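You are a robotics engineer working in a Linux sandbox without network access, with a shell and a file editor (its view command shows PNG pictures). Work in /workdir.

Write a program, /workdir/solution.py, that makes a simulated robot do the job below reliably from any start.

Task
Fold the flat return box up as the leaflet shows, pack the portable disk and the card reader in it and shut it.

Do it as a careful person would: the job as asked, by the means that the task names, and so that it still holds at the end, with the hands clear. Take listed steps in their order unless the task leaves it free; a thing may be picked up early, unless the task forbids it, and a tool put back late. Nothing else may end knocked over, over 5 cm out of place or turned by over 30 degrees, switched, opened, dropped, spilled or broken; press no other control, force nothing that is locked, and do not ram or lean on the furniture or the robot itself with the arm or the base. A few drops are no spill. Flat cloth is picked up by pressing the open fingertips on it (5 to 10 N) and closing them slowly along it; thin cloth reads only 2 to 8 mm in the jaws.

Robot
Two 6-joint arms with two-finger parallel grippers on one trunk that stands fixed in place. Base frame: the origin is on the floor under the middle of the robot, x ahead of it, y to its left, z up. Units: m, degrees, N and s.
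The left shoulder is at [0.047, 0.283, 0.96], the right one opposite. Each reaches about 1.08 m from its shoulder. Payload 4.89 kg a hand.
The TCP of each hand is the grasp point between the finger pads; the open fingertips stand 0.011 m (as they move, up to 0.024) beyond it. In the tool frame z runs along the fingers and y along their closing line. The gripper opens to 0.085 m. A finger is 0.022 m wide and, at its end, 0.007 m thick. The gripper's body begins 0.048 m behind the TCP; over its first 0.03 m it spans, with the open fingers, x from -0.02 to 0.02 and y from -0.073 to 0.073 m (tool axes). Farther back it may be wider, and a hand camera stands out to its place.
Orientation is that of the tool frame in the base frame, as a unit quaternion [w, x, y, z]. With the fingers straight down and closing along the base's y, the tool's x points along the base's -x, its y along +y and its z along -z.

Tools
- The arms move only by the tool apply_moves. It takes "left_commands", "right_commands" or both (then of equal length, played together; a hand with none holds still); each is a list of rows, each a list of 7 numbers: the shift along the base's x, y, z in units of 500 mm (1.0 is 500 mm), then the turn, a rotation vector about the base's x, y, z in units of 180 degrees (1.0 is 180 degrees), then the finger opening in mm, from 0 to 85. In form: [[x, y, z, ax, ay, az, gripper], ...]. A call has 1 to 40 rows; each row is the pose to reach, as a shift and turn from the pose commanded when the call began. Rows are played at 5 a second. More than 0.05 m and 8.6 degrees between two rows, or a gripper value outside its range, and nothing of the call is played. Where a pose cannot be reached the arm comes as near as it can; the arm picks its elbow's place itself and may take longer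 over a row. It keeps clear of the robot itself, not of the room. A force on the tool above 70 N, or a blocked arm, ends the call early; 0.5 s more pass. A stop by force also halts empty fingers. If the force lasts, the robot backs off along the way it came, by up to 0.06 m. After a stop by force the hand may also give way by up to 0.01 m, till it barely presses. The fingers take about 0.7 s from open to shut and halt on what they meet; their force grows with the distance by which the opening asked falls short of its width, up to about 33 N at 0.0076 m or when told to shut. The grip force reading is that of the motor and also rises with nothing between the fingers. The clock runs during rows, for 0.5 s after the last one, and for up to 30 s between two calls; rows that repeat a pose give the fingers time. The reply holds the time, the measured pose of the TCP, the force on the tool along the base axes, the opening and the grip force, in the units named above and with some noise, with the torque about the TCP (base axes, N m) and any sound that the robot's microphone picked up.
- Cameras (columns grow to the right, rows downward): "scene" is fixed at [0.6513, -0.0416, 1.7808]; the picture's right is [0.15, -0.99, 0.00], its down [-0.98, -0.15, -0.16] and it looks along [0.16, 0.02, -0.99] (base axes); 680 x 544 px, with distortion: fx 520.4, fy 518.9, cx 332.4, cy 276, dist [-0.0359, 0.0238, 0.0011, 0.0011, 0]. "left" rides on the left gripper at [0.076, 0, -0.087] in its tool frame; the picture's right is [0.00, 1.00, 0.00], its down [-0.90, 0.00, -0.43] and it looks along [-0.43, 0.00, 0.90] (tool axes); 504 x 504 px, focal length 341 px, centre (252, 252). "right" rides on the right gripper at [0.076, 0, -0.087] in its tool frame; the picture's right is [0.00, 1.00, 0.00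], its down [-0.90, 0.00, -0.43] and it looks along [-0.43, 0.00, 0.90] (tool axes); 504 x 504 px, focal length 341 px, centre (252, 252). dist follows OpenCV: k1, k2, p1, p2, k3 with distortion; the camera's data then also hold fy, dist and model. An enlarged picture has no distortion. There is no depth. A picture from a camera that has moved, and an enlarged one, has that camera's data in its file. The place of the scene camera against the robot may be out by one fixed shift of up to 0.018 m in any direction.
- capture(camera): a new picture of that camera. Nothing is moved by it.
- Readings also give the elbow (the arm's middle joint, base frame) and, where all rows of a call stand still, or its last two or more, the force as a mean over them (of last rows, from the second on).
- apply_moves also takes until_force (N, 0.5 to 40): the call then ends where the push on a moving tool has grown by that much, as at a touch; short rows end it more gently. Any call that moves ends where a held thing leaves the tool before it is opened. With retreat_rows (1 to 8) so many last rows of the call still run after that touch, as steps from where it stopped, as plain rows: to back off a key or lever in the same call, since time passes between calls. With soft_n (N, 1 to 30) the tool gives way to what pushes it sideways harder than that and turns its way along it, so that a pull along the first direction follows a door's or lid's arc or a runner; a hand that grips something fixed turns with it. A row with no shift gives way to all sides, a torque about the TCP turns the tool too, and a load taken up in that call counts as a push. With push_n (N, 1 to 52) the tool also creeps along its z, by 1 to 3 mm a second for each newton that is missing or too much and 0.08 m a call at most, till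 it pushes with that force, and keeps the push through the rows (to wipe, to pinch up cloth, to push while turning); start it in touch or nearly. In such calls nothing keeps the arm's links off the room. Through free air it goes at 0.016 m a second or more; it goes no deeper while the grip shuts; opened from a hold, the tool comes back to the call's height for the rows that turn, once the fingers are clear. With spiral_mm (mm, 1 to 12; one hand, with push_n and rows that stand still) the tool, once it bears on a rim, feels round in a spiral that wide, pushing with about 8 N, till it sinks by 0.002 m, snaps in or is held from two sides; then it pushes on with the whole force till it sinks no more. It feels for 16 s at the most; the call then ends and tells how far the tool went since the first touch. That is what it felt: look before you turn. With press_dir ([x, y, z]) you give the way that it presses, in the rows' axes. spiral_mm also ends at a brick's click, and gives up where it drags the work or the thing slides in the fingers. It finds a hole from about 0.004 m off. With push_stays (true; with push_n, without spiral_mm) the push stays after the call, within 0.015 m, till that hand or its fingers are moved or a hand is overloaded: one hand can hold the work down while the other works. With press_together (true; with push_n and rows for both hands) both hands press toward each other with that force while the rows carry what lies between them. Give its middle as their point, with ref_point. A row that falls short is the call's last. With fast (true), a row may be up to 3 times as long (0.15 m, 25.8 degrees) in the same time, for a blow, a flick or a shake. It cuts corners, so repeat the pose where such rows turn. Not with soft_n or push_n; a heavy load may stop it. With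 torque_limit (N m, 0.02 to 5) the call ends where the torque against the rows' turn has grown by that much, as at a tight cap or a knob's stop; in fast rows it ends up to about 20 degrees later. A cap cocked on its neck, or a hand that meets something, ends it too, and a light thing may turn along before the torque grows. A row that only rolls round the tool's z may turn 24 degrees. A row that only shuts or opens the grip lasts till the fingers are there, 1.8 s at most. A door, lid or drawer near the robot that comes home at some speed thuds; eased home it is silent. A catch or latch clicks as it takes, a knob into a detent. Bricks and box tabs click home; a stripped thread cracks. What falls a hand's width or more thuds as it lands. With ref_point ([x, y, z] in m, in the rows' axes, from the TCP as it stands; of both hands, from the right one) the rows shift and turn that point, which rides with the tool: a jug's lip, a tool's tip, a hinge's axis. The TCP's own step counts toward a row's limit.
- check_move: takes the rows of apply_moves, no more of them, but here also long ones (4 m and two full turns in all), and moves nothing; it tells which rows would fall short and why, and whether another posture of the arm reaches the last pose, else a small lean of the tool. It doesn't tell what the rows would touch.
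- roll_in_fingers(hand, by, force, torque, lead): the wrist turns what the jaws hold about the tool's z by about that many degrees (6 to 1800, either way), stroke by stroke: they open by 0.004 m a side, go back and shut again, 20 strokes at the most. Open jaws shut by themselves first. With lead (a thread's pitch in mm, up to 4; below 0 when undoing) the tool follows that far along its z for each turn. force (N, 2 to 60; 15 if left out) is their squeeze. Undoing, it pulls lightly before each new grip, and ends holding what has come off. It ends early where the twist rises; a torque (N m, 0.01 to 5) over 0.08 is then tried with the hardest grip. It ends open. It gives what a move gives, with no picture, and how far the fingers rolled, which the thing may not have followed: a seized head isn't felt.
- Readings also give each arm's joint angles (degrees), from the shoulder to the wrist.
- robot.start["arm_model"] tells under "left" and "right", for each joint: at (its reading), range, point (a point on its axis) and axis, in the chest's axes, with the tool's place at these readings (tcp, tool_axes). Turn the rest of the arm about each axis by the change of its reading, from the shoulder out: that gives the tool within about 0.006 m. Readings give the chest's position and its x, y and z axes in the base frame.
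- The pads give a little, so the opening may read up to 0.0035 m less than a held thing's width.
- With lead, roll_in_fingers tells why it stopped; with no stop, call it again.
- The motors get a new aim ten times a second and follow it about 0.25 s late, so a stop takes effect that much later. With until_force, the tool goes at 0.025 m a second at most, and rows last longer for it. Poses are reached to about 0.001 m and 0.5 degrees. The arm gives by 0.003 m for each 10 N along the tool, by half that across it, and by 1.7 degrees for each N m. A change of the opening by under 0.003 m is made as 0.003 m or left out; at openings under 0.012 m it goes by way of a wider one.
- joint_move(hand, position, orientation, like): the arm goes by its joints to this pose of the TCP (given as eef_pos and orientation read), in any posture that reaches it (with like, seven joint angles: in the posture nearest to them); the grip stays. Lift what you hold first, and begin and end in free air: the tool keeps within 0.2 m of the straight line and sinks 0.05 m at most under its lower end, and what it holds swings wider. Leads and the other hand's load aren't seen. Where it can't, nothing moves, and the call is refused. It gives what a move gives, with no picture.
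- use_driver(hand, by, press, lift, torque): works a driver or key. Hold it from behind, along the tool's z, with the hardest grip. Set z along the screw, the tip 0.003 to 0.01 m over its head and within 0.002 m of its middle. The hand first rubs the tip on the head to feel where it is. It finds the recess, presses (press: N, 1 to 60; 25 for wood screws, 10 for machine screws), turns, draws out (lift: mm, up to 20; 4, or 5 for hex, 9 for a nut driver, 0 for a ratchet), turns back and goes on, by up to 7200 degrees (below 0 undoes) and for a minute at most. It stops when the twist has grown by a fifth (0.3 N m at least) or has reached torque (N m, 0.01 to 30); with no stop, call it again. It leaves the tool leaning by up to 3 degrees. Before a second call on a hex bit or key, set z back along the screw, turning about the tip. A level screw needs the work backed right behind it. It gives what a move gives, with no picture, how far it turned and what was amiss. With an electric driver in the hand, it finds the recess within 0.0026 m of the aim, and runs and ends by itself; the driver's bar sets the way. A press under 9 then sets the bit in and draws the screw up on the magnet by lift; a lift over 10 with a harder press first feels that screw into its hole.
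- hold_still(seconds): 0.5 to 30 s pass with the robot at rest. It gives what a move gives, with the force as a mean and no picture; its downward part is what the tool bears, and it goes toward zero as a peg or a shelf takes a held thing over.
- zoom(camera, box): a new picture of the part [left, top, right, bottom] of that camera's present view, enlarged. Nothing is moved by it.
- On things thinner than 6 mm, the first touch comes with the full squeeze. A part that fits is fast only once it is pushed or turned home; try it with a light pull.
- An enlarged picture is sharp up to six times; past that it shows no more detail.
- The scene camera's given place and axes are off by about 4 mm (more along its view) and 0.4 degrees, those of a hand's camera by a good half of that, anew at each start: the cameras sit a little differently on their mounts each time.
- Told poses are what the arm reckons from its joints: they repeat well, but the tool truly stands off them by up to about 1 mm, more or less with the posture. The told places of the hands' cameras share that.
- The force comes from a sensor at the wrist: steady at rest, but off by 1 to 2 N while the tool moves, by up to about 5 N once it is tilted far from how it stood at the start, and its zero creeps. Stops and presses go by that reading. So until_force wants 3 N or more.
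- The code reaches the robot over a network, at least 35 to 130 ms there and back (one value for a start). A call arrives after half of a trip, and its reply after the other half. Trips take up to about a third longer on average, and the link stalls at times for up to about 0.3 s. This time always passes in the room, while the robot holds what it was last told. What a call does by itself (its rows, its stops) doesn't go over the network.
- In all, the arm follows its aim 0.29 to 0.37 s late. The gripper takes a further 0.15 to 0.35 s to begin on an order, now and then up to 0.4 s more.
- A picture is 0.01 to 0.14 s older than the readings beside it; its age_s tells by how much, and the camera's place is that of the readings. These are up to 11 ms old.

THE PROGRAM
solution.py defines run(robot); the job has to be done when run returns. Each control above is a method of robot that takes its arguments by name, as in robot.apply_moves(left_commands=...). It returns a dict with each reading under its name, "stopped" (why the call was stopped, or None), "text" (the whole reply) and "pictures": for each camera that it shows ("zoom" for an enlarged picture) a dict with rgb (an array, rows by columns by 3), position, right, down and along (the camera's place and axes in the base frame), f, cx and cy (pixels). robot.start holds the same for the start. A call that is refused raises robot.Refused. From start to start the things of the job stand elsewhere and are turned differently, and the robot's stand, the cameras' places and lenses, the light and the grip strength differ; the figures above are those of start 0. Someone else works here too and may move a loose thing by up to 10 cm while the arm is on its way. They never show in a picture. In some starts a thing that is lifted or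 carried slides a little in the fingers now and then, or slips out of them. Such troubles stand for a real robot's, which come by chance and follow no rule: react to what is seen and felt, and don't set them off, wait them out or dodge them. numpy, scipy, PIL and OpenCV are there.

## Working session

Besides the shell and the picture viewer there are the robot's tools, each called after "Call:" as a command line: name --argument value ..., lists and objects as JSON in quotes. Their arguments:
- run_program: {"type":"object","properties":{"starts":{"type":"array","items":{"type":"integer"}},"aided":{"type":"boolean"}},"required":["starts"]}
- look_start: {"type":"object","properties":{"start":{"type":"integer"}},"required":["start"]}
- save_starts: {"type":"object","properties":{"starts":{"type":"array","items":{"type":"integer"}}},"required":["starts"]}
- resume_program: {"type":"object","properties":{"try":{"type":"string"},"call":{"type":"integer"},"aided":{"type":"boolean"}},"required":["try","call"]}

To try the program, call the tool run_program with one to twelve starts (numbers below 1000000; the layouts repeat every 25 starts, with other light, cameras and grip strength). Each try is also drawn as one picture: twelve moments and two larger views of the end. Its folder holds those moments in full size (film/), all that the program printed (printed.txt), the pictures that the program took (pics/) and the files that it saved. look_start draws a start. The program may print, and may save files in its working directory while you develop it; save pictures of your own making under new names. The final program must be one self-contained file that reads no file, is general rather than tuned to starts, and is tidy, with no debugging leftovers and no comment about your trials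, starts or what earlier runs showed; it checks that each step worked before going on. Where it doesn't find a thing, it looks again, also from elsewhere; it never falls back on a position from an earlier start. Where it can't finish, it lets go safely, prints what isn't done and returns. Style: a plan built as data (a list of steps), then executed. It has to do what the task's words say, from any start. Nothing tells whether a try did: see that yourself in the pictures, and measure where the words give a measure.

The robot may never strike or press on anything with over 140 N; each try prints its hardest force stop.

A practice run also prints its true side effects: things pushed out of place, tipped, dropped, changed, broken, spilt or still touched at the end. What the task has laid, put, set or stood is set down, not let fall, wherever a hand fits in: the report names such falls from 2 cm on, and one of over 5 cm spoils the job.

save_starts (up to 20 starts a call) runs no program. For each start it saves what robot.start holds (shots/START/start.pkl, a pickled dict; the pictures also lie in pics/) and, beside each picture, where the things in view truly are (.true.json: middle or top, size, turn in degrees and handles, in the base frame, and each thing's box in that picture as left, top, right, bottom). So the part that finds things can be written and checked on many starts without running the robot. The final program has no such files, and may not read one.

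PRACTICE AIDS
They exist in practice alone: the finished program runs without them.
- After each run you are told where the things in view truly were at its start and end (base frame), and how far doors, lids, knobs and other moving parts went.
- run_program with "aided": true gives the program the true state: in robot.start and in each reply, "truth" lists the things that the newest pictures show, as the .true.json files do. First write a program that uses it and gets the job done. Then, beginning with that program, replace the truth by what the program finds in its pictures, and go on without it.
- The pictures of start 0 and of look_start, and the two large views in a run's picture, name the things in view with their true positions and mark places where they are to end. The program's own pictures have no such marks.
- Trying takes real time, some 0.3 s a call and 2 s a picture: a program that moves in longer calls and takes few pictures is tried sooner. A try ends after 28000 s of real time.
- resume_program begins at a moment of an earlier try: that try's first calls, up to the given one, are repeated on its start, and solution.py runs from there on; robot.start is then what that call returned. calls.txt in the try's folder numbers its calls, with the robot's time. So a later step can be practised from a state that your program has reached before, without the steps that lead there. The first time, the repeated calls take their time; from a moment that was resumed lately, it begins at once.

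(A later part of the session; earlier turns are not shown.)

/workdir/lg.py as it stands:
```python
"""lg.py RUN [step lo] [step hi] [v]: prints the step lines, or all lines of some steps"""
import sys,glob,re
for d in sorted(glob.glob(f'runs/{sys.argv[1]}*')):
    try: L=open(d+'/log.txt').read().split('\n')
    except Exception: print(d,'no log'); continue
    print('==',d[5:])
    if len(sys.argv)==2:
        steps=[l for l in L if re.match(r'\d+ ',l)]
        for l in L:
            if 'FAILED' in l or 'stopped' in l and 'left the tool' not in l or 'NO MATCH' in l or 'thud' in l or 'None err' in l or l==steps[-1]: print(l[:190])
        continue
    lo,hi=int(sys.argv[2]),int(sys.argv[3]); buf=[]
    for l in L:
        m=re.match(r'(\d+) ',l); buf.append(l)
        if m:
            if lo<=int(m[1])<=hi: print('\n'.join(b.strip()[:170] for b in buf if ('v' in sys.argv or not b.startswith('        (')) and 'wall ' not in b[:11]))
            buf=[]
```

```bash
cd /workdir; python3 lg.py 041; python3 lg.py 041_start4 0 17 | cut -c1-170; python3 lg.py 041_start0 9 9 v;  python3 lg.py 041_start18 9 9 v; python3 lg.py 041_start22 9 9 v
```

```text
== 041_start0
9 lock the front wall FAILED [129] Trouble('the double wall is not between the fingers') line [1011, 22]
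== 041_start18
9 lock the front wall FAILED [132] Trouble('the double wall is not between the fingers') line [1011, 22]
== 041_start22
9 lock the front wall FAILED [138] Trouble('the double wall is not between the fingers') line [1011, 22]
== 041_start4
   [254] NO MATCH l bw 88 f 88 lw 88 lid 92 rw 87 [770.4 126.5   0.5] err [-2.5 50.6 -1.2] | bw 48 fw 90 iw 98 lbe 86 lfe 90 llw 87 lid 42 lf -6 rbe 86 rlw 87 rs 89 wt 81
17 shut the box FAILED [257] Trouble('the lid did not stay down') line [1118, 22]
== 041_start4
0 ind the flat box [20] 48s room 267 err [ 0.7  0.3 -0.1] |
[24] match r  [826.  150.4  41. ] err [ 3.1 -2.4  0.1] |
left side 72..128
[35] match r ls 82 [825.5 153.2  41.3] err [ 1.1 -0.3 -0.1] | lbe -18 lfe -18 ls 77
1 up the near side [35] 102s room 50 err [ 1.1 -0.3 -0.1] | lbe -18 lfe -18 ls 77
[39] match l ls 78 [824.7 154.2  41.3] err [ 0.3  0.8 -0.1] | lbe -18 lfe -18 ls 77
[45] match l ls 77 [764.9 226.3   0.2] err [0.3 1.5 0. ] | lbe -18 lfe -18 ls 77
2 box within reach [45] 132s room 133 err [0.3 1.5 0. ] | lbe -18 lfe -18 ls 77
[50] match l ls 77 [764.7 226.5   0.1] err [-0.   1.4  0. ] | lbe -18 lfe -18 ls 77
right side 74..78
[61] match l ls 77 rs 76 [764.8 226.7   0.3] err [0.2 1.3 0. ] | lbe -18 lfe -18 ls 77 rbe -11 rfe -11 rs 76
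3 p the other side [61] 175s room 36 err [0.2 1.3 0. ] | lbe -18 lfe -18 ls 77 rbe -11 rfe -11 rs 76
[63] match l ls 78 rs 76 [764.7 225.6   0.2] err [ 0.   0.2 -0.1] | lbe -18 lfe -18 ls 77 rbe -11 rfe -11 rs 76
[69] match l ls 76 rs 70 [765.4 225.8   0.3] err [ 0.   0.4 -0.1] | lbe 78 lfe -18 ls 76 rbe 78 rfe -11 rs 70
left back ear 52..98
right back ear 76..80
4 the back ears in [69] 198s room 38 err [ 0.   0.4 -0.1] | lbe 78 lfe -18 ls 76 rbe 78 rfe -11 rs 70
[75] match r ls 76 rs 70 [766.3 225.2   0.3] err [ 0.9 -0.2 -0.1] | lbe 78 lfe -18 ls 76 rbe 78 rfe -11 rs 70
[81] match r ls 71 rs 68 [767.1 225.4   0. ] err [ 1.3 -0.2 -0.2] | lbe 78 lfe 79 ls 71 rbe 78 rfe 78 rs 66
left front ear 42..98
right front ear 76..98
5 he front ears in [81] 236s room 55 err [ 1.3 -0.2 -0.2] | lbe 78 lfe 79 ls 71 rbe 78 rfe 78 rs 66
[87] match l ls 69 rs 68 [766.5 226.2   0.3] err [0.3 0.7 0. ] | lbe 78 lfe 79 ls 71 rbe 78 rfe 78 rs 66
[93] match l ls 79 rs 77 [766.1 226.1   0.1] err [-0.3  0.4 -0. ] | lbe 78 lfe 79 ls 78 rbe 78 rfe 78 rs 77
6 he sides upright [93] 266s room 61 err [-0.3  0.4 -0. ] | lbe 78 lfe 79 ls 78 rbe 78 rfe 78 rs 77
7 r the work place [93] 266s room 1000 err [-0.3  0.4 -0. ] | lbe 78 lfe 79 ls 78 rbe 78 rfe 78 rs 77
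[99] match r ls 78 rs 78 [767.8 225.9   0.1] err [ 1.2  0.2 -0.1] | lbe 78 lfe 79 ls 78 rbe 78 rfe 78 rs 77
inner wall 42..48
[112] match r iw 44 ls 78 rs 77 [768.1 226.9   0.2] err [ 0.8  0.4 -0.2] | iw 44 lbe 78 lfe 79 ls 78 rbe 78 rfe 78 rs 77
8 e the inner wall [112] 311s room 27 err [ 0.8  0.4 -0.2] | iw 44 lbe 78 lfe 79 ls 78 rbe 78 rfe 78 rs 77
[118] match r iw 45 ls 78 rs 78 [768.5 226.7   0.1] err [ 1.   0.4 -0.2] | lbe 78 lfe 79 ls 78 rbe 78 rfe 78 rs 77
[130] stopped: stopped in row 4 (right hand): the held thing left the tool; the commanded pose is now the measured one
[137] heard click, click
9 k the front wall [142] 380s room -8 err [  -2.4 -104.4   -0.4] | lbe 78 lfe 79 ls 78 rbe 78 rfe 78 rs 77
[147] match l  [767.1 124.4   0.3] err [-0.3  0.  -0.1] | fw 90 iw 93 lbe 78 ls 89 rbe 78 rs 89 wt 86
flap 64..66
[160] match l f 66 [767.7 125.4   0.2] err [ 0.1  1.  -0.1] | fw 90 iw 93 lbe 78 ls 89 lf 65 rbe 78 rs 89 wt 86
10 fold the flap [160] 426s room 36 err [ 0.1  1.  -0.1] | fw 90 iw 93 lbe 78 ls 89 lf 65 rbe 78 rs 89 wt 86
[162] match l f 66 [767.7 125.3   0.2] err [ 0.1  1.  -0.1] | fw 90 iw 93 lbe 78 ls 89 lf 65 rbe 78 rs 89 wt 86
left wing 88..90
[173] match l f 64 lw 87 [768.3 124.4   0.2] err [ 0.1  0.  -0. ] | fw 90 iw 93 lbe 78 llw 87 ls 89 lf 65 rbe 78 rs 89 wt 86
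11 ld the near wing [173] 455s room 32 err [ 0.1  0.  -0. ] | fw 90 iw 93 lbe 78 llw 87 ls 89 lf 65 rbe 78 rs 89 wt 86
[175] match l f 66 lw 87 [767.6 125.3   0.1] err [-0.8  0.9 -0.2] | fw 90 iw 93 lbe 78 llw 87 ls 89 lf 65 rbe 78 rs 89 wt 86
right wing 88..90
[186] match l f 65 lw 87 rw 87 [768.  125.1   0.3] err [-0.5  0.5 -0.1] | fw 90 iw 93 lbe 78 llw 87 ls 89 lf 65 rbe 78 rlw 87 rs 89 wt 86
12 old the far wing [186] 484s room 42 err [-0.5  0.5 -0.1] | fw 90 iw 93 lbe 78 llw 87 ls 89 lf 65 rbe 78 rlw 87 rs 89 wt 86
[192] match l f 66 lw 87 rw 88 [768.9 125.1   0.3] err [ 0.3  0.4 -0. ] | fw 90 iw 93 lbe 78 lfe 90 llw 87 ls 89 rbe 78 rfe 90 rs 89 wt 86
back wall 26..32
[201] match l bw 23 f 61 lw 87 lid 13 rw 86 [770.1 126.5   0.4] err [ 0.3  0.5 -0.3] | bw 25 fw 90 iw 106 lbe 81 lfe 90 ls 88 lid 12 lf 61 rbe 81 rfe 90 rs 88 wt 73
13 raise the lid [201] 519s room 44 err [ 0.3  0.5 -0.3] | bw 25 fw 90 iw 106 lbe 81 lfe 90 ls 88 lid 12 lf 61 rbe 81 rfe 90 rs 88 wt 73
[205] seen portable disk [ 841.7 -133.1  -27.9] err [-0.3 -1.1  0.1]
[216] match r bw 23 f 61 lw 88 lid 13 rw 86 [770.3 125.1   0.4] err [ 0.  -0.8 -0.2] | fw 90 iw 106 lbe 81 lfe 90 llw 87 ls 88 lid 12 lf 61 rbe 81 rfe 90 rs 88 wt 73
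[216] seen portable disk [795. 133. -90.] err [ 3.  2. -1.] in box [24.7  7.8  0. ]
14 he portable disk [216] 553s room 105 err [ 0.  -0.8 -0.2] | fw 90 iw 106 lbe 81 lfe 90 llw 87 ls 88 lid 12 lf 61 rbe 81 rfe 90 rs 88 wt 73
[222] match r bw 23 f 61 lw 88 lid 12 rw 86 [770.4 125.    0.4] err [ 0.1 -0.9 -0.2] | fw 90 iw 106 lbe 81 lfe 90 llw 87 ls 88 lid 12 lf 61 rbe 81 rfe 90 rs 88 wt 73
[222] seen portable disk [822. 133. -90.] err [ 3.  1. -4.] in box [51.6  7.6  0. ]
15  beside the disk [222] 566s room 180 err [ 0.1 -0.9 -0.2] | fw 90 iw 106 lbe 81 lfe 90 llw 87 ls 88 lid 12 lf 61 rbe 81 rfe 90 rs 88 wt 73
[224] seen card reader [1020.9 -199.2   15.4] err [-0.1 -1.2  0.4]
[235] match r bw 23 f 61 lw 87 lid 12 rw 86 [770.7 125.2   0.4] err [ 0.4 -0.7 -0.2] | fw 90 iw 106 lbe 81 lfe 90 llw 87 ls 88 lid 12 lf 61 rbe 81 rfe 90 rs 88 wt 73
[235] seen card reader [744. 130. -90.] err [-2.  2.  0.] in box [-26.7   5.    0. ]
16  the card reader [235] 605s room 226 err [ 0.4 -0.7 -0.2] | fw 90 iw 106 lbe 81 lfe 90 llw 87 ls 88 lid 12 lf 61 rbe 81 rfe 90 rs 88 wt 73
[239] match l bw 22 f 60 lw 88 lid 13 rw 87 [770.4 126.5   0.5] err [ 0.   0.5 -0. ] | bw 23 fw 90 iw 100 lbe 81 lfe 90 ls 89 lf 61 rbe 81 rfe 90 rlw 87 rs 89 wt 80
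[254] NO MATCH l bw 88 f 88 lw 88 lid 92 rw 87 [770.4 126.5   0.5] err [-2.5 50.6 -1.2] | bw 48 fw 90 iw 98 lbe 86 lfe 90 llw 87 lid 42 lf -6 rbe 86 rlw 87 rs 89 wt 81
[255] match l bw 45 f 92 lw 91 lid 45 rw 89 [773.3  74.7   1.7] err [ 0.3 -1.1  0. ] | bw 48 fw 90 iw 98 lbe 86 llw 87 ls 89 lid 42 lf -6 rbe 86 rlw 87 rs 89 wt 81
[257] match l bw 47 f 91 lw 89 lid 47 rw 89 [773.3  75.8   1.9] err [ 0.3 -0.   0.1] | bw 55 fw 90 iw 98 lbe 87 llw 87 ls 89 lid 47 lf -3 rbe 87 rlw 87 rs 89 wt 81
lid 48..58
17 shut the box FAILED [257] Trouble('the lid did not stay down') line [1118, 22]
== 041_start0
(112) travel r [ -87.2 -300.3  190.4] F [0.1 0.5 0.7] gap 0.0
(113) rise l [  -1.6 -101.3   35.9] F [-1.4 -0.  -1.4] gap 0.0
(114) travel l [ 1.4 44.8  9.9] F [-1.3  0.2 -0.8] gap 0.0
(115) press l [ 1.2 44.8  3.7] F [-8.6 -1.7 25.7] gap 0.0
(116) travel r [ -30.3 -132.8  190.1] F [0.1 0.2 0.9] gap 0.0
[117] match r iw 46 ls 78 rs 78 [767.3 227.    0.1] err [-0.8  1.5  0.1] | lbe 78 lfe 79 ls 78 rbe 77 rfe 76 rs 77 wt 4
(118) travel r [  -0.2 -199.3   15.6] F [1.  1.4 0.3] gap 0.0
(119) lock_front r [   0.4 -139.3   25.1] F [-0.2 -3.3  0.9] gap 0.0
(120) lock_front r [   0.6 -121.5   46.7] F [ 0.1 -3.8  1.2] gap 0.0
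(121) lock_front r [  0.8 -92.1  67. ] F [ 1.4 -3.3  1.7] gap 0.0
(122) lock_front r [  0.3 -62.8  71.8] F [ 1.  -3.   2.6] gap 0.0
(123) lock_front r [  0.7 -44.3  71. ] F [ 1.7 -6.9  7. ] gap 0.0
(124) lock_front r [  0.8 -67.1  66. ] F [ 1.1 -1.1  4.6] gap 50.0
(125) lock_front r [  1.4 -63.9  50.3] F [ 1.6 -2.4  8.3] gap 45.2
(126) lock_front r [  1.6 -65.1  40.1] F [ 2.1 -4.6 10.3] gap 36.7
(127) lock_front r [  2.  -66.4  37.8] F [ 1.7 -4.4 24.1] gap 34.4
(128) lock_front r [  2.3 -68.6  35.2] F [ 3.2  5.2 32.8] gap 35.3
(129) lock_front r [  2.2 -68.   32.6] F [ 3.1  3.2 31. ] gap 36.4
9 lock the front wall FAILED [129] Trouble('the double wall is not between the fingers') line [1011, 22]
== 041_start18
(113) travel r [ -64.  -299.7  189.9] F [-0.2  0.   0.3] gap 0.0
(114) rise l [  -1.4 -102.9   35.9] F [-0.5  0.5 -1.1] gap 0.0
(115) travel l [ 0.3 44.9 10. ] F [-0.9  0.6  0.3] gap 0.0
(116) press l [ 0.4 45.   3.8] F [-7.9 -1.2 26.5] gap 0.0
(117) travel r [ -15.3 -121.9  190.5] F [0.5 0.1 0.9] gap 0.0
[118] match r iw 46 ls 79 rs 77 [743.1 227.8   0.2] err [ 0.3  0.5 -0.1] | lbe 78 lfe 78 ls 79 rbe 78 rfe 77 rs 77 wt 6
(119) travel r [  -0.2 -200.3   14.5] F [ 0.4 -1.   0.3] gap 0.0
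(120) lock_front r [   0.5 -139.6   23.8] F [ 0.9 -5.8  1.3] gap 0.0
(121) lock_front r [   0.6 -121.6   46. ] F [ 0.1 -6.4  1.7] gap 0.0
(122) lock_front r [  0.5 -92.4  66.6] F [ 0.4 -3.5  2.1] gap 0.0
(123) lock_front r [ -0.1 -62.9  71.7] F [ 0.4 -1.7  1.7] gap 0.0
(124) lock_front r [  1.7 -46.2  70.8] F [ 0.3 -8.3  9.4] gap 0.0
(125) lock_front r [  0.9 -67.6  65.5] F [-0.9  0.6  5. ] gap 51.2
(126) lock_front r [  1.5 -64.4  48.7] F [ 1.4 -0.4  4.1] gap 46.7
(127) lock_front r [  1.2 -65.   40.4] F [-0.  -4.1 11. ] gap 36.5
(128) lock_front r [  1.7 -65.8  35.1] F [ 1.  -0.6 19.4] gap 38.5
[129] stopped: stopped in row 8 (right hand): the held thing left the tool; the commanded pose is now the measured one
[130] stopped: stopped in row 7 (right hand): the held thing left the tool; the commanded pose is now the measured one
(131) lock_front r [  2.1 -71.8  19.7] F [ 4.6 10.  12.2] gap 47.5
(132) lock_front r [  2.1 -72.   19.4] F [ 4.6  9.1 12.2] gap 47.3
9 lock the front wall FAILED [132] Trouble('the double wall is not between the fingers') line [1011, 22]
== 041_start22
(121) travel r [ -88.9 -300.   189. ] F [ 0.1  0.6 -0.3] gap 0.0
(122) rise l [  -2.4 -102.6   37.1] F [-2.6  3.7  0.4] gap 0.0
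(123) travel l [ 0.2 45.5 10.5] F [-1.8  3.1  0.7] gap 0.0
(124) press l [ 0.4 45.4  3.5] F [-9.2  1.8 26.2] gap 0.0
(125) travel r [ -31.9 -134.3  190.3] F [-0.2  0.3  0. ] gap 0.0
[126] match r iw 46 ls 78 rs 78 [769.1 227.2  -0.1] err [ 1.3  0.5 -0. ] | lbe 78 lfe 77 ls 79 rbe 78 rfe 77 rs 77 wt 4
(127) travel r [   0.8 -199.8   15.2] F [-1.1  0.7 -0.4] gap 0.0
(128) lock_front r [   0.6 -139.6   24.4] F [ 0.6 -4.   0.6] gap 0.0
(129) lock_front r [   0.9 -121.2   46.8] F [-2.1 -3.9  0.7] gap 0.0
(130) lock_front r [  1.2 -91.7  66.9] F [ 0.2 -2.8  0.9] gap 0.0
(131) lock_front r [  0.4 -63.   71.5] F [-0.3 -2.   0.7] gap 0.0
(132) lock_front r [  1.2 -45.6  70.5] F [-0.2 -7.5  7.2] gap 0.0
(133) lock_front r [  1.1 -67.4  65.7] F [-1.6 -0.4  4.2] gap 51.1
(134) lock_front r [  1.6 -64.4  49.2] F [ 1.5 -0.2  6. ] gap 46.8
(135) lock_front r [  1.8 -63.5  38.7] F [ 0.7 -1.1  7.1] gap 46.8
(136) lock_front r [  1.6 -67.4  25.8] F [ 2.4 -1.1  5.7] gap 57.6
(137) lock_front r [  1.3 -73.6  17.6] F [ 1.5 -0.9  5.4] gap 72.4
(138) lock_front r [  1.2 -72.1  16.9] F [ 1.3 -0.7  5.3] gap 72.4
9 lock the front wall FAILED [138] Trouble('the double wall is not between the fingers') line [1011, 22]
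```

View /workdir/runs/041_start4/film.png

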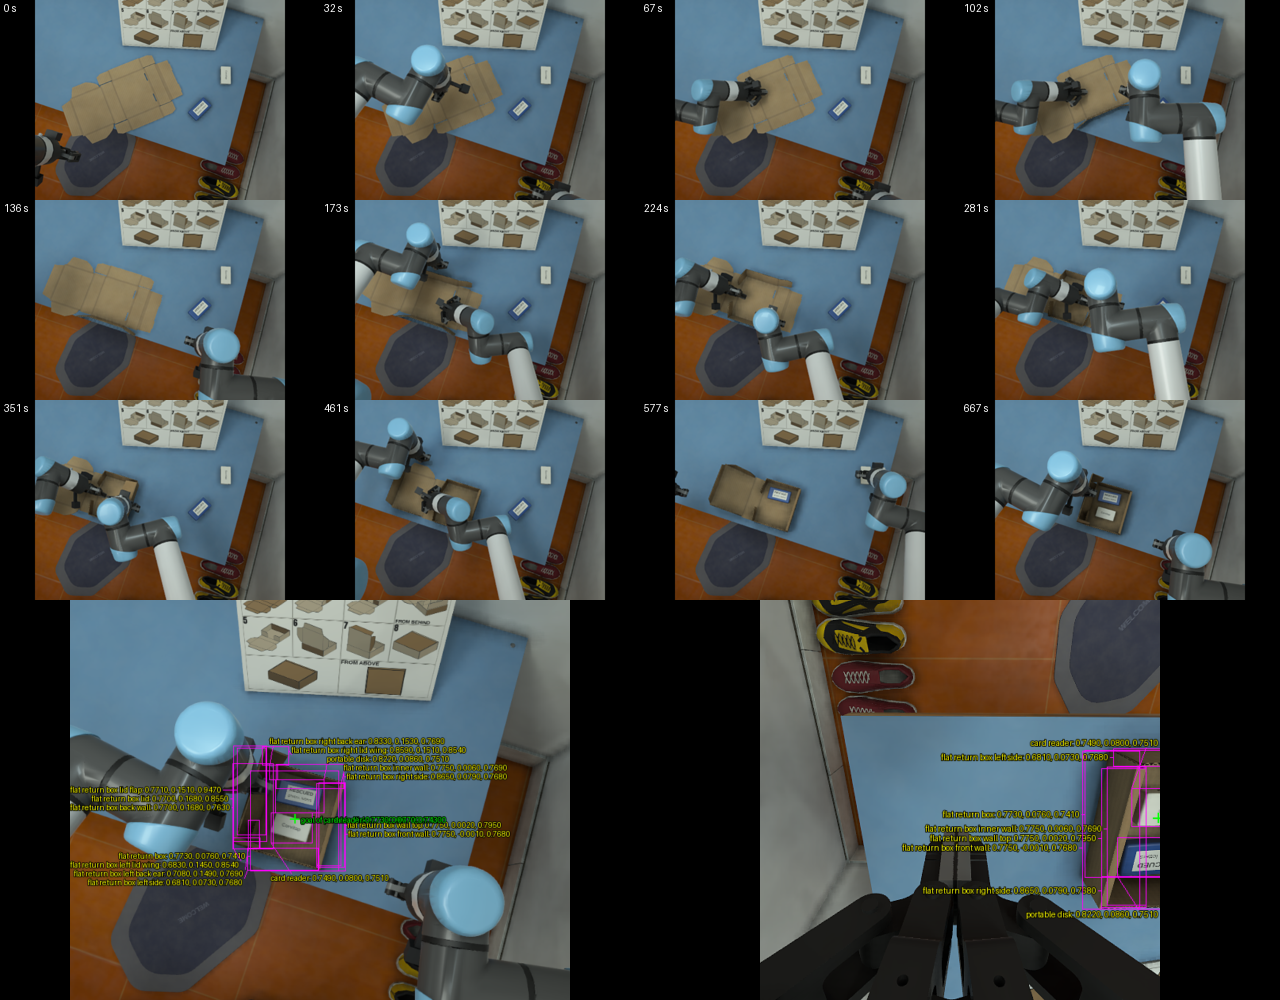

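```bash
cd /workdir; python3 lg.py 041_start4 9 9 v; python3 lg.py 041_start4 17 17 v; ls runs/041_start0 runs/041_start0/film; grep -n "def roll" -A45 ops.py | head -120
```

```text
== 041_start4
(113) travel r [ -89.3 -299.7  190.2] F [0.1 0.6 0.3] gap 0.0
(114) rise l [  -3.7 -101.    36.1] F [-4.  -0.4 -1.1] gap 0.0
(115) travel l [ 0.4 45.1  9.8] F [-2.9 -0.9 -0.6] gap 0.0
(116) press l [ 0.4 45.2  3.8] F [-10.6  -2.8  26.1] gap 0.0
(117) travel r [ -31.1 -133.5  189.9] F [ 0.1  0.1 -0.2] gap 0.0
[118] match r iw 45 ls 78 rs 78 [768.5 226.7   0.1] err [ 1.   0.4 -0.2] | lbe 78 lfe 79 ls 78 rbe 78 rfe 78 rs 77
(119) travel r [   0.6 -199.8   15.2] F [ 0.7 -0.4  0. ] gap 0.0
(120) lock_front r [   0.5 -138.9   25.1] F [ 0.4 -4.8  0.4] gap 0.0
(121) lock_front r [   1.  -121.    47.3] F [-1.  -5.3  0.1] gap 0.0
(122) lock_front r [  0.5 -92.1  67.4] F [ 0.8 -3.   1.1] gap 0.0
(123) lock_front r [  0.3 -63.   72.1] F [ 0.3 -1.4  2.2] gap 0.0
(124) lock_front r [  0.3 -44.8  69.3] F [ 0.8 -4.2  4.4] gap 0.0
(125) lock_front r [  1.1 -67.4  66.2] F [0.1 0.9 4.5] gap 49.9
(126) lock_front r [  1.1 -59.5  61.8] F [ 0.5  6.3 22.4] gap 44.9
(127) lock_front r [  0.7 -57.7  60.1] F [-4.6  4.8 39.4] gap 34.3
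(128) lock_front r [  0.9 -59.8  58.4] F [-4.9  5.6 53.2] gap 31.6
(129) lock_front r [  0.9 -61.6  54.8] F [-5.3 15.7 60.9] gap 31.2
[130] stopped: stopped in row 4 (right hand): the held thing left the tool; the commanded pose is now the measured one
(131) lock_front r [ -0.6 -74.   17.3] F [-4.6 -5.2  6.6] gap 9.4
(132) set_jaws r [ -0.6 -72.9  17.5] F [0.1 2.5 0.8] gap 12.5
(133) rise l [ 0.2 45.2 34.5] F [-3.2 -1.1 -1.1] gap 0.0
(134) lock_front l [ 44.5 -74.2  66.3] F [-2.7  0.3 -0.5] gap 0.0
(135) press l [ 44.8 -73.6  57.7] F [-10.3   1.2  27.4] gap 0.0
(136) set_jaws r [ -0.4 -75.   16.9] F [ 0.9 -3.1 -0. ] gap 9.4
[137] heard click, click
(137) set_jaws r [  0.1 -74.8  16.8] F [ 0.1 -0.5 -0.2] gap 12.1
(138) set_jaws r [ -0.3 -75.   16.6] F [-0.3 -1.9  0.4] gap 9.4
(139) rise l [ 44.9 -74.1  84.2] F [-2.6 -0.3 -0.9] gap 0.0
(140) lock_front l [ 45.3  58.9 150.3] F [-2.8 -0.3 -0.7] gap 0.0
(141) lock_front r [  1.3 -71.4  16.6] F [-3.1  1.7  6.3] gap 9.7
(142) set_jaws r [  0.3 -71.9  16.6] F [ 0.3 -0.2  0. ] gap 30.0
9 k the front wall [142] 380s room -8 err [  -2.4 -104.4   -0.4] | lbe 78 lfe 79 ls 78 rbe 78 rfe 78 rs 77
== 041_start4
(236) travel r [  0.1 -65.5  67.2] F [ 1.  -0.8 -0.6] gap 0.0
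(237) press r [ -0.  -64.8  64.3] F [-5.7 -1.5 26.7] gap 0.0
(238) travel l [  0.   89.7 214.5] F [ 0.3 -0.8  0.2] gap 0.0
[239] match l bw 22 f 60 lw 88 lid 13 rw 87 [770.4 126.5   0.5] err [ 0.   0.5 -0. ] | bw 23 fw 90 iw 100 lbe 81 lfe 90 ls 89 lf 61 rbe 81 rfe 90 rlw 87 rs 89 wt 80
(240) travel l [  0.1 336.   45.5] F [-1.8 -0.3 -0.3] gap 0.0
(241) shut l [ -0.2 147.2 159. ] F [-1.7 -0.2 -0.7] gap 0.0
(242) shut l [  0.   10.1 100.5] F [-3.3  1.3  0.4] gap 0.0
(243) shut r [ -1.6 -85.2 122.7] F [ 0.7 -1.  -0.7] gap 0.0
(244) shut r [ -1.  -77.   91.4] F [ 1.  -0.6  0.3] gap 0.0
(245) shut l [-0.3 87.9 42.3] F [-2.8 -0.2 -0.5] gap 0.0
(246) shut r [ -0.6 -73.4  46.4] F [0.2 2.1 4.4] gap 0.0
(247) shut l [ -0.7   0.  110.9] F [-2.4  0.6 -0.3] gap 0.0
(248) shut l [ 0.1 -3.  99.3] F [-14.3  25.2  35.7] gap 0.0
(249) shut r [  -0.8 -114.3   63.4] F [ 0.7 -0.4 -1.4] gap 0.0
(250) shut l [  0.3 -32.8  69.6] F [-7.7  2.6 23.8] gap 0.0
(251) shut l [ -0.6 -33.4  88.1] F [-2.3 -0.1  0.1] gap 0.0
(252) travel r [ -93.5 -298.5  190. ] F [ 0.3  0.6 -0.7] gap 0.0
(253) travel l [  0.2 129.4 189.6] F [-0.  -0.1 -0.2] gap 0.0
[254] NO MATCH l bw 88 f 88 lw 88 lid 92 rw 87 [770.4 126.5   0.5] err [-2.5 50.6 -1.2] | bw 48 fw 90 iw 98 lbe 86 lfe 90 llw 87 lid 42 lf -6 rbe 86 rlw 87 rs 89 wt 81
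[255] match l bw 45 f 92 lw 91 lid 45 rw 89 [773.3  74.7   1.7] err [ 0.3 -1.1  0. ] | bw 48 fw 90 iw 98 lbe 86 llw 87 ls 89 lid 42 lf -6 rbe 86 rlw 87 rs 89 wt 81
(256) travel l [ -0.4  90.9 190. ] F [ 0.3 -0.2 -0. ] gap 0.0
[257] match l bw 47 f 91 lw 89 lid 47 rw 89 [773.3  75.8   1.9] err [ 0.3 -0.   0.1] | bw 55 fw 90 iw 98 lbe 87 llw 87 ls 89 lid 47 lf -3 rbe 87 rlw 87 rs 89 wt 81
lid 48..58
17 shut the box FAILED [257] Trouble('the lid did not stay down') line [1118, 22]
runs/041_start0:
calls.txt
film
film.png
log.txt
model.pkl
pics
pics.pkl
printed.txt
solution.py
states.pkl

runs/041_start0/film:
00_0s.png
01_15s.png
02_50s.png
03_78s.png
04_95s.png
05_114s.png
06_146s.png
07_175s.png
08_212s.png
09_253s.png
10_315s.png
11_360s.png
```

View /workdir/runs/041_start22/film.png

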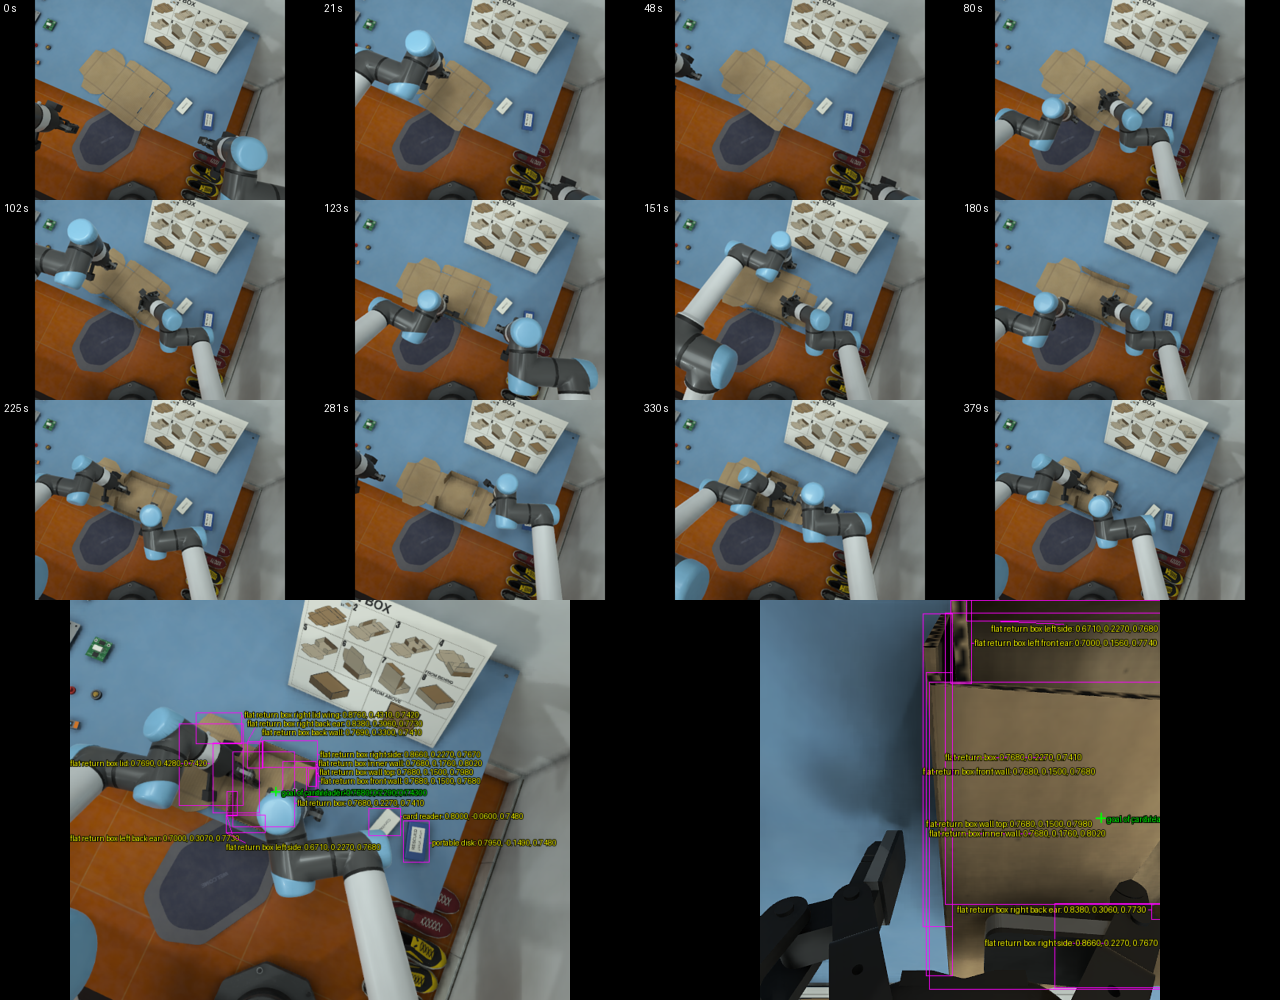

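```bash
cd /workdir; grep -n "^def " ops.py; for r in 025 028 030 032 033 036 037 038; do echo "== $r"; ls runs/${r}*/; done 2>/dev/null | head -60
```

```text
2:def fmt(v): return '['+' '.join(f'{x:.1f}' for x in v)+']'
3:def say(g,B,h,tag=''): print('  ',tag,h[0],fmt(B.inv(g.tip(h))),'F',fmt(B.R.T@g.force(h)))
4:def hold(g,B,h,xy,az,tilt=40,force=16,z0=3):
9:def release(g,h,dz=0.13):
12:def pry(g,B,h,hinge,out,width,R,top=35,load=13,z=None):
37:def fold(g,B,h,hinge,out,width,top,R,rr=None,marks=(),a0=14):
50:def lift_fold(g,B,h,hinge,out,width,top,R,marks=(),load=13):
52:def hold2(g,B,h,xy,R,force=25):
57:def ear(g,B,h,sx,sy,side,top,R,z=22,l=44,start=-25):
71:def support(B,R,n):
73:def engage(g,B,h,s,out,R,load,z=None):
91:def ang(g,cams,tag=None,keys=('fw','wt','iw','lfe','rfe','ls','rs')):
101:def e2(a): a=np.radians(a); return np.array([0,-np.cos(a),np.sin(a)])
102:def chain(X,phi,psi,r,off=0):
105:def heard(g):
108:def tipz(w): return 24-(54.6-55*np.sqrt(1-(w/110-0.12)**2))
110:def upright(g,B,h,sx,R,Y=-30,z=38):
115:def chain2(X,phi,wt,psi,r,off=0):
118:def e3(a): a=np.radians(a); return np.array([0,np.cos(a),np.sin(a)])
119:def lidpt(X,bw,ld,s,off=0): return np.array([X,76.5,1.5])+52.9*e3(bw)+s*e3(bw+ld)+off*e3(bw+ld-90)
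120:def flappt(X,bw,ld,lf,r,off=0): return lidpt(X,bw,ld,143.1)+r*e3(bw+ld+lf)+off*e3(bw+ld+lf-90)
122:def touch(p,n,Rb):
== 025
calls.txt
film
film.png
pics
printed.txt
solution.py
== 028
b131_right.png
b152_right.png
b166_left.png
b166_right.png
b179_left.png
b179_right.png
b208_left.png
b208_right.png
b228_left.png
b228_right.png
b250_left.png
b250_right.png
b270_left.png
b270_right.png
calls.txt
film
film.png
pics
printed.txt
solution.py
== 030
calls.txt
film
film.png
p0_left.png
p1_left.png
pics
printed.txt
solution.py
== 032
calls.txt
f_left.png
film
film.png
pics
printed.txt
solution.py
== 033
calls.txt
e_left.png
e_scene.png
film
film.png
pics
printed.txt
solution.py
w-1_left.png
w1_left.png
== 036
b_left.png
c_left.png
c_scene.png
```

```bash
cd /workdir; grep -l "chain2(" runs/0[23]*/solution.py | head -20; for r in 028 030 032; do echo "=== $r"; awk '/^def run/,0' runs/${r}*/solution.py | cut -c1-220 | tail -40; cat runs/${r}*/printed.txt | tail -32 | cut -c1-150; done
```

```text
runs/026_start0/solution.py
runs/027_start0/solution.py
runs/028_start0/solution.py
runs/029_start0/solution.py
runs/030_start0/solution.py
runs/031_start0/solution.py
runs/032_start0/solution.py
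runs/033_start0/solution.py
runs/034_start0/solution.py
runs/035_start0/solution.py
runs/036_start0/solution.py
runs/037_start0/solution.py
runs/038_start0/solution.py
=== 028
def run(robot):
    robot.start=robot.hold_still(seconds=0.5)
    g=Rig(robot); B=Box(0.7632,0.2210,0.3); h='right'
    X=0; out=np.array([0,-1.,0])
    def pose(phi,wt,psi,r,w):
        A=phi+psi; Rb=rot([1,0,0],np.interp(A,[130,180],[25,0]))@lean(180,np.interp(A,[130,170],[0,15]),0)
        n=e2(A-90); p=chain2(X,phi,wt,psi,r,1.5)+n*max(-(FING@Rb.T)@n)
        return (B.p(*(p+Rb@[0,-w/2,24-tipz(w)])),B.R@Rb,w)
    cur=np.array((0,12,104,20,0))
    g.go(right=[(B.p(0,-195,15),B.R@rot([1,0,0],25)@lean(0,0,0),0),pose(*cur)],step=0.008,hold=2); say(g,B,h); ang(g,('right',))
    for m in ((25,12,106,20,0),(50,12,102,28,0),(70,12,96,35,0),(87,12,92,35,0),(87,12,92,35,50),(88,12,120,36,42),(88,20,140,38,32),(90,40,160,40,22),(90,80,180,42,12),(90,90,180,42,0)):
        m=np.array(m); n=int(np.abs(m-cur)[[0,2,4]].sum()/5)+2
        g.go(right=[pose(*(cur*(1-t)+m*t)) for t in np.linspace(0,1,n)[1:]],step=0.01,hold=3); cur=m
        say(g,B,h,f'{m} gap {g.last["right_finger_gap"]*1000:.1f} {g.last["right_finger_force"]}'); heard(g)
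        ang(g,('right','left') if m[0]>60 else ('right',),f'b{m[0]+m[2]}')
        if m[0]>20 and g.T['front wall']['now']<m[0]*0.6: return
    r [0.3 -139.0 23.9] F [0.0 -2.6 0.9]
      fw 4.1 wt 8.3 iw 88.3 lfe 81.6 rfe 79.8 ls 82.3 rs 78.4 [0.763, 0.221, 0.741] 0.0 
   [ 25  12 106  20   0] gap 0.0 23.7 r [-0.1 -121.5 45.9] F [0.3 -3.8 0.6]
      fw 28.7 wt 8.5 iw 87.6 lfe 81.6 rfe 79.8 ls 82.3 rs 78.4 [0.763, 0.221, 0.741] 0.0 
   [ 50  12 102  28   0] gap 0.0 23.4 r [0.1 -91.7 66.1] F [1.0 -3.1 1.5]
      fw 52.4 wt 8.8 iw 86.3 lfe 81.6 rfe 79.8 ls 82.3 rs 78.4 [0.763, 0.221, 0.741] 0.0 
   [70 12 96 35  0] gap 0.0 23.2 r [-0.7 -63.3 71.4] F [1.4 -3.0 1.6]
      fw 68.7 wt 8.4 iw 86.2 lfe 84.8 rfe 83.3 ls 80.6 rs 76.7 [0.763, 0.221, 0.741] 0.0 
   [87 12 92 35  0] gap 0.0 22.7 r [-0.1 -43.3 66.9] F [1.0 -2.5 4.0]
      fw 83.2 wt 8.4 iw 85.1 lfe 88.1 rfe 97.8 ls 80.2 rs 76.8 [0.763, 0.221, 0.741] 0.0 
   [87 12 92 35 50] gap 50.0 0.7 r [0.3 -67.8 64.3] F [-0.0 -0.2 2.9]
      fw 80.9 wt 8.3 iw 87.1 lfe 87.5 rfe 87.2 ls 80.1 rs 77.9 [0.763, 0.221, 0.741] 0.0 
  short right 9.9 []
   [ 88  12 120  36  42] gap 43.6 6.1 r [-0.0 -60.1 55.4] F [0.0 5.3 18.1]
      fw 85.6 wt 7.8 iw 96.6 lfe 88.6 rfe 93.1 ls 80.5 rs 81.4 [0.763, 0.221, 0.741] 0.0 
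  stopped: stopped in row 6 (right hand): the held thing left the tool; the commanded pose is now the measured one
   [ 88  20 140  38  32] gap 34.0 1.2 r [0.1 -63.0 40.3] F [0.2 -0.6 2.6]
      fw 89.6 wt 9.8 iw 118.2 lfe 89.6 rfe 89.5 ls 84.0 rs 84.0 [0.763, 0.221, 0.741] 0.0 
  short right 8.8 []
   [ 90  40 160  40  22] gap 24.8 10.1 r [0.2 -65.2 31.9] F [-1.2 3.9 16.3]
      fw 89.7 wt 31.2 iw 119.2 lfe 89.6 rfe 89.6 ls 85.9 rs 85.9 [0.764, 0.221, 0.741] 0.0 
  stopped: stopped in row 10 (right hand): the held thing left the tool; the commanded pose is now the measured one
   [ 90  80 180  42  12] gap 12.1 3.6 r [-0.1 -71.4 15.6] F [0.9 5.3 8.8]
      fw 90.4 wt 53.9 iw 121.1 lfe 89.9 rfe 89.9 ls 87.5 rs 87.5 [0.764, 0.221, 0.741] 0.0 
   [ 90  90 180  42   0] gap 9.2 22.9 r [-0.1 -72.6 15.0] F [-2.6 -11.0 6.2]
      fw 90.5 wt 58.8 iw 120.6 lfe 90.0 rfe 90.0 ls 87.7 rs 87.7 [0.764, 0.221, 0.741] 0.0 
=== 030
def run(robot):
    robot.start=robot.hold_still(seconds=0.5)
    g=Rig(robot); B=Box(0.7637,0.2212,0.3); h='left'; g.grip['right']=0
    g.go(right=[(g.tip('right')+B.d(0,-0.0005,0),None,12)],hold=3); say(g,B,'right',str(g.last['right_finger_gap']))
    release(g,'left',0.09)
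    R=B.R@lean(45,25,-45)
    g.go(left=[(B.p(45,-20,90),R,0),(B.p(45,-74,68),R,0)],hold=2); say(g,B,h); ang(g,('left',),'p0')
    for F in (15,25,35):
        g.go(left=[(None,None,0)],hold=8,push_n=F,push_stays=True,press_dir=[0,0,-1]); say(g,B,h,str(F)); heard(g); ang(g,('left',))
    for w in (0,12,0):
        g.go(right=[(None,None,w)],hold=4); say(g,B,h,f'w {w} {g.last["right_finger_gap"]}'); heard(g); ang(g,('left',))
    release(g,'left',0.04); ang(g,('left',))
    g.go(right=[(None,None,40)],hold=4); ang(g,('left',),'p1'); heard(g)
   0.0137 r [-0.4 -70.7 14.8] F [-0.6 -4.7 4.4]
    l [45.0 -74.1 67.6] F [-1.1 -0.1 -1.1]
      fw 90.4 wt 54.6 iw 120.4 lfe 89.9 rfe 89.9 ls 87.7 rs 87.7 [0.763, 0.223, 0.742] 1.0 
   15 l [44.9 -73.8 59.2] F [-3.8 0.3 11.7]
      fw 90.2 wt 59.4 iw 116.6 lfe 89.7 rfe 89.7 ls 87.9 rs 87.9 [0.763, 0.223, 0.742] 1.0 
   25 l [45.2 -73.7 58.0] F [-7.4 1.5 23.6]
      fw 89.7 wt 69.9 iw 106.9 lfe 89.6 ls 88.3 rs 88.3 [0.763, 0.223, 0.742] 1.0 
   35 l [45.5 -73.6 57.9] F [-9.6 0.8 33.7]
      fw 89.7 wt 70.0 iw 106.7 lfe 89.6 ls 88.3 rs 88.3 [0.763, 0.224, 0.742] 1.0 
   w 0 0.0092 l [45.6 -72.7 57.4] F [-8.5 2.0 34.2]
      fw 90.2 wt 73.1 iw 107.1 lfe 89.8 rfe 89.8 ls 88.5 rs 88.5 [0.764, 0.224, 0.742] 0.0 
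   heard click, click
   w 12 0.0124 l [45.8 -73.6 56.0] F [-7.2 2.5 33.3]
   !! heard: click, click
      fw 89.9 wt 87.9 iw 92.6 lfe 89.6 rfe 89.6 ls 89.1 rs 89.1 [0.764, 0.224, 0.743] 0.0 1
   w 0 0.0092 l [46.1 -73.0 56.1] F [-7.2 3.5 33.9]
      fw 90.0 wt 88.5 iw 92.1 lfe 89.6 rfe 89.6 ls 89.1 rs 89.1 [0.764, 0.224, 0.742] 0.0 
      fw 90.0 wt 88.3 iw 92.3 lfe 89.6 rfe 89.6 ls 89.1 rs 89.1 [0.765, 0.224, 0.742] 0.0 
      fw 89.5 wt 86.9 iw 92.4 lfe 89.6 ls 89.1 rs 89.1 [0.765, 0.224, 0.741] 0.0 
=== 032
def run(robot):
    robot.start=robot.hold_still(seconds=0.5)
    g=Rig(robot); g.grip['right']=0
    g.go(left=[(g.tip('left')+[0,0.05,0.05],),(np.array([0.74,0.47,0.9]),lean(0,0,-90))])
    t=g.tip('right')
    g.go(right=[(t+[0,0,0.001],),(t+[-0.005,-0.11,0.001],),(t+[-0.005,-0.11,-0.001],)],step=0.02,hold=1)
    g.go(right=[(None,None,30)],hold=3); g.go(right=[(g.tip('right')+[0,0,0.1],)])
    B=truebox(g.truth(('scene','left','right')))
    hold2(g,B,'right',(0,175),B.R@lean(-100,40,-100),32)
    h='left'; R=B.R@lean(0,0,-90)
    pry(g,B,h,(0,272.5),(0,1),46.5,R,load=16); ang(g,('left',),None,LK)
    fold(g,B,h,(0,272.5),(0,1),46.5,130,R,marks=(110,)); ang(g,('left',),'f',LK)
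    for sx in (1,-1):
        g.go(left=[(B.p(0,340,150),)]); release(g,'right',0.06)
        hold2(g,B,'right',(-15*sx,160),B.R@lean(-100,40,-100),32)
        R=B.R@lean(0,0,0)
        g.go(left=[(B.p(sx*150,260,150),B.R@lean(0,0,0))])
        pry(g,B,h,(sx*87,222),(sx,0),45.6,R,load=16); ang(g,('left',),None,LK)
        fold(g,B,h,(sx*87,222),(sx,0),45.6,170,R,marks=(120,150)); ang(g,('left',),f'w{sx}',LK)
T None [0.76, 0.115, 0.741] 0.0 0 {'wt': 86.7, 'iw': 92.5, 'fw': 89.5, 'lfe': 89.6, 'rfe': 89.6, 'ls': 89.1, 'rs': 89.1, 'lbe': 81.5, 'rbe': 81.4}
   box [759.7 115.4] 0.3
   hold r [-0.6 175.8 9.3] F [-4.9 -2.5 24.9]
  short left 6.7 []
   z -0.3 edge 2 15.3 cmd [0.0 321.6 0.1] l [-0.5 328.7 0.1] F [-1.2 15.7 -0.3]
  short left 6.3 []
   lifted l [-0.2 320.4 26.1] F [-4.3 15.5 5.1]
      bw -0.1 lid 0.1 lf 13.6 llw 0.3 rlw 0.2 lbe 81.5 rbe 81.4 [0.76, 0.115, 0.742] 0.0 
   at 25 l [-0.5 325.2 8.3] F [-0.1 4.1 -1.0]
   at 40 l [-0.7 320.1 18.7] F [-0.6 4.8 -1.7]
   at 60 l [-0.7 310.1 29.1] F [-0.2 3.9 -1.3]
   at 90 l [-0.0 286.5 37.7] F [-0.6 3.4 0.5]
   at 110 l [0.1 273.9 36.5] F [-0.9 3.7 1.7]
   at 130 l [-0.3 263.3 31.1] F [0.5 2.5 2.5]
      bw -0.1 lid 0.1 lf 65.3 llw 0.3 rlw 0.2 lbe 81.4 rbe 81.4 [0.76, 0.115, 0.742] 0.0 
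Traceback (most recent call last):
  File "solution.py", line 241, in run
    g.go(left=[(B.p(0,340,150),)]); release(g,'right',0.06)
                                    ~~~~~~~^^^^^^^^^^^^^^^^
  File "solution.py", line 121, in release
    g.go(**{h:[(g.tip(h)+UP*dz,)]},quiet=True); g.cmd[h]=g.pose(h)
    ~~~~^^^^^^^^^^^^^^^^^^^^^^^^^^^^^^^^^^^^^^
  File "solution.py", line 74, in go
    if e>0.02 and not s.last['stopped'] and not kw: raise RuntimeError('short')
                                                    ^^^^^^^^^^^^^^^^^^^^^^^^^^^
RuntimeError: short
```

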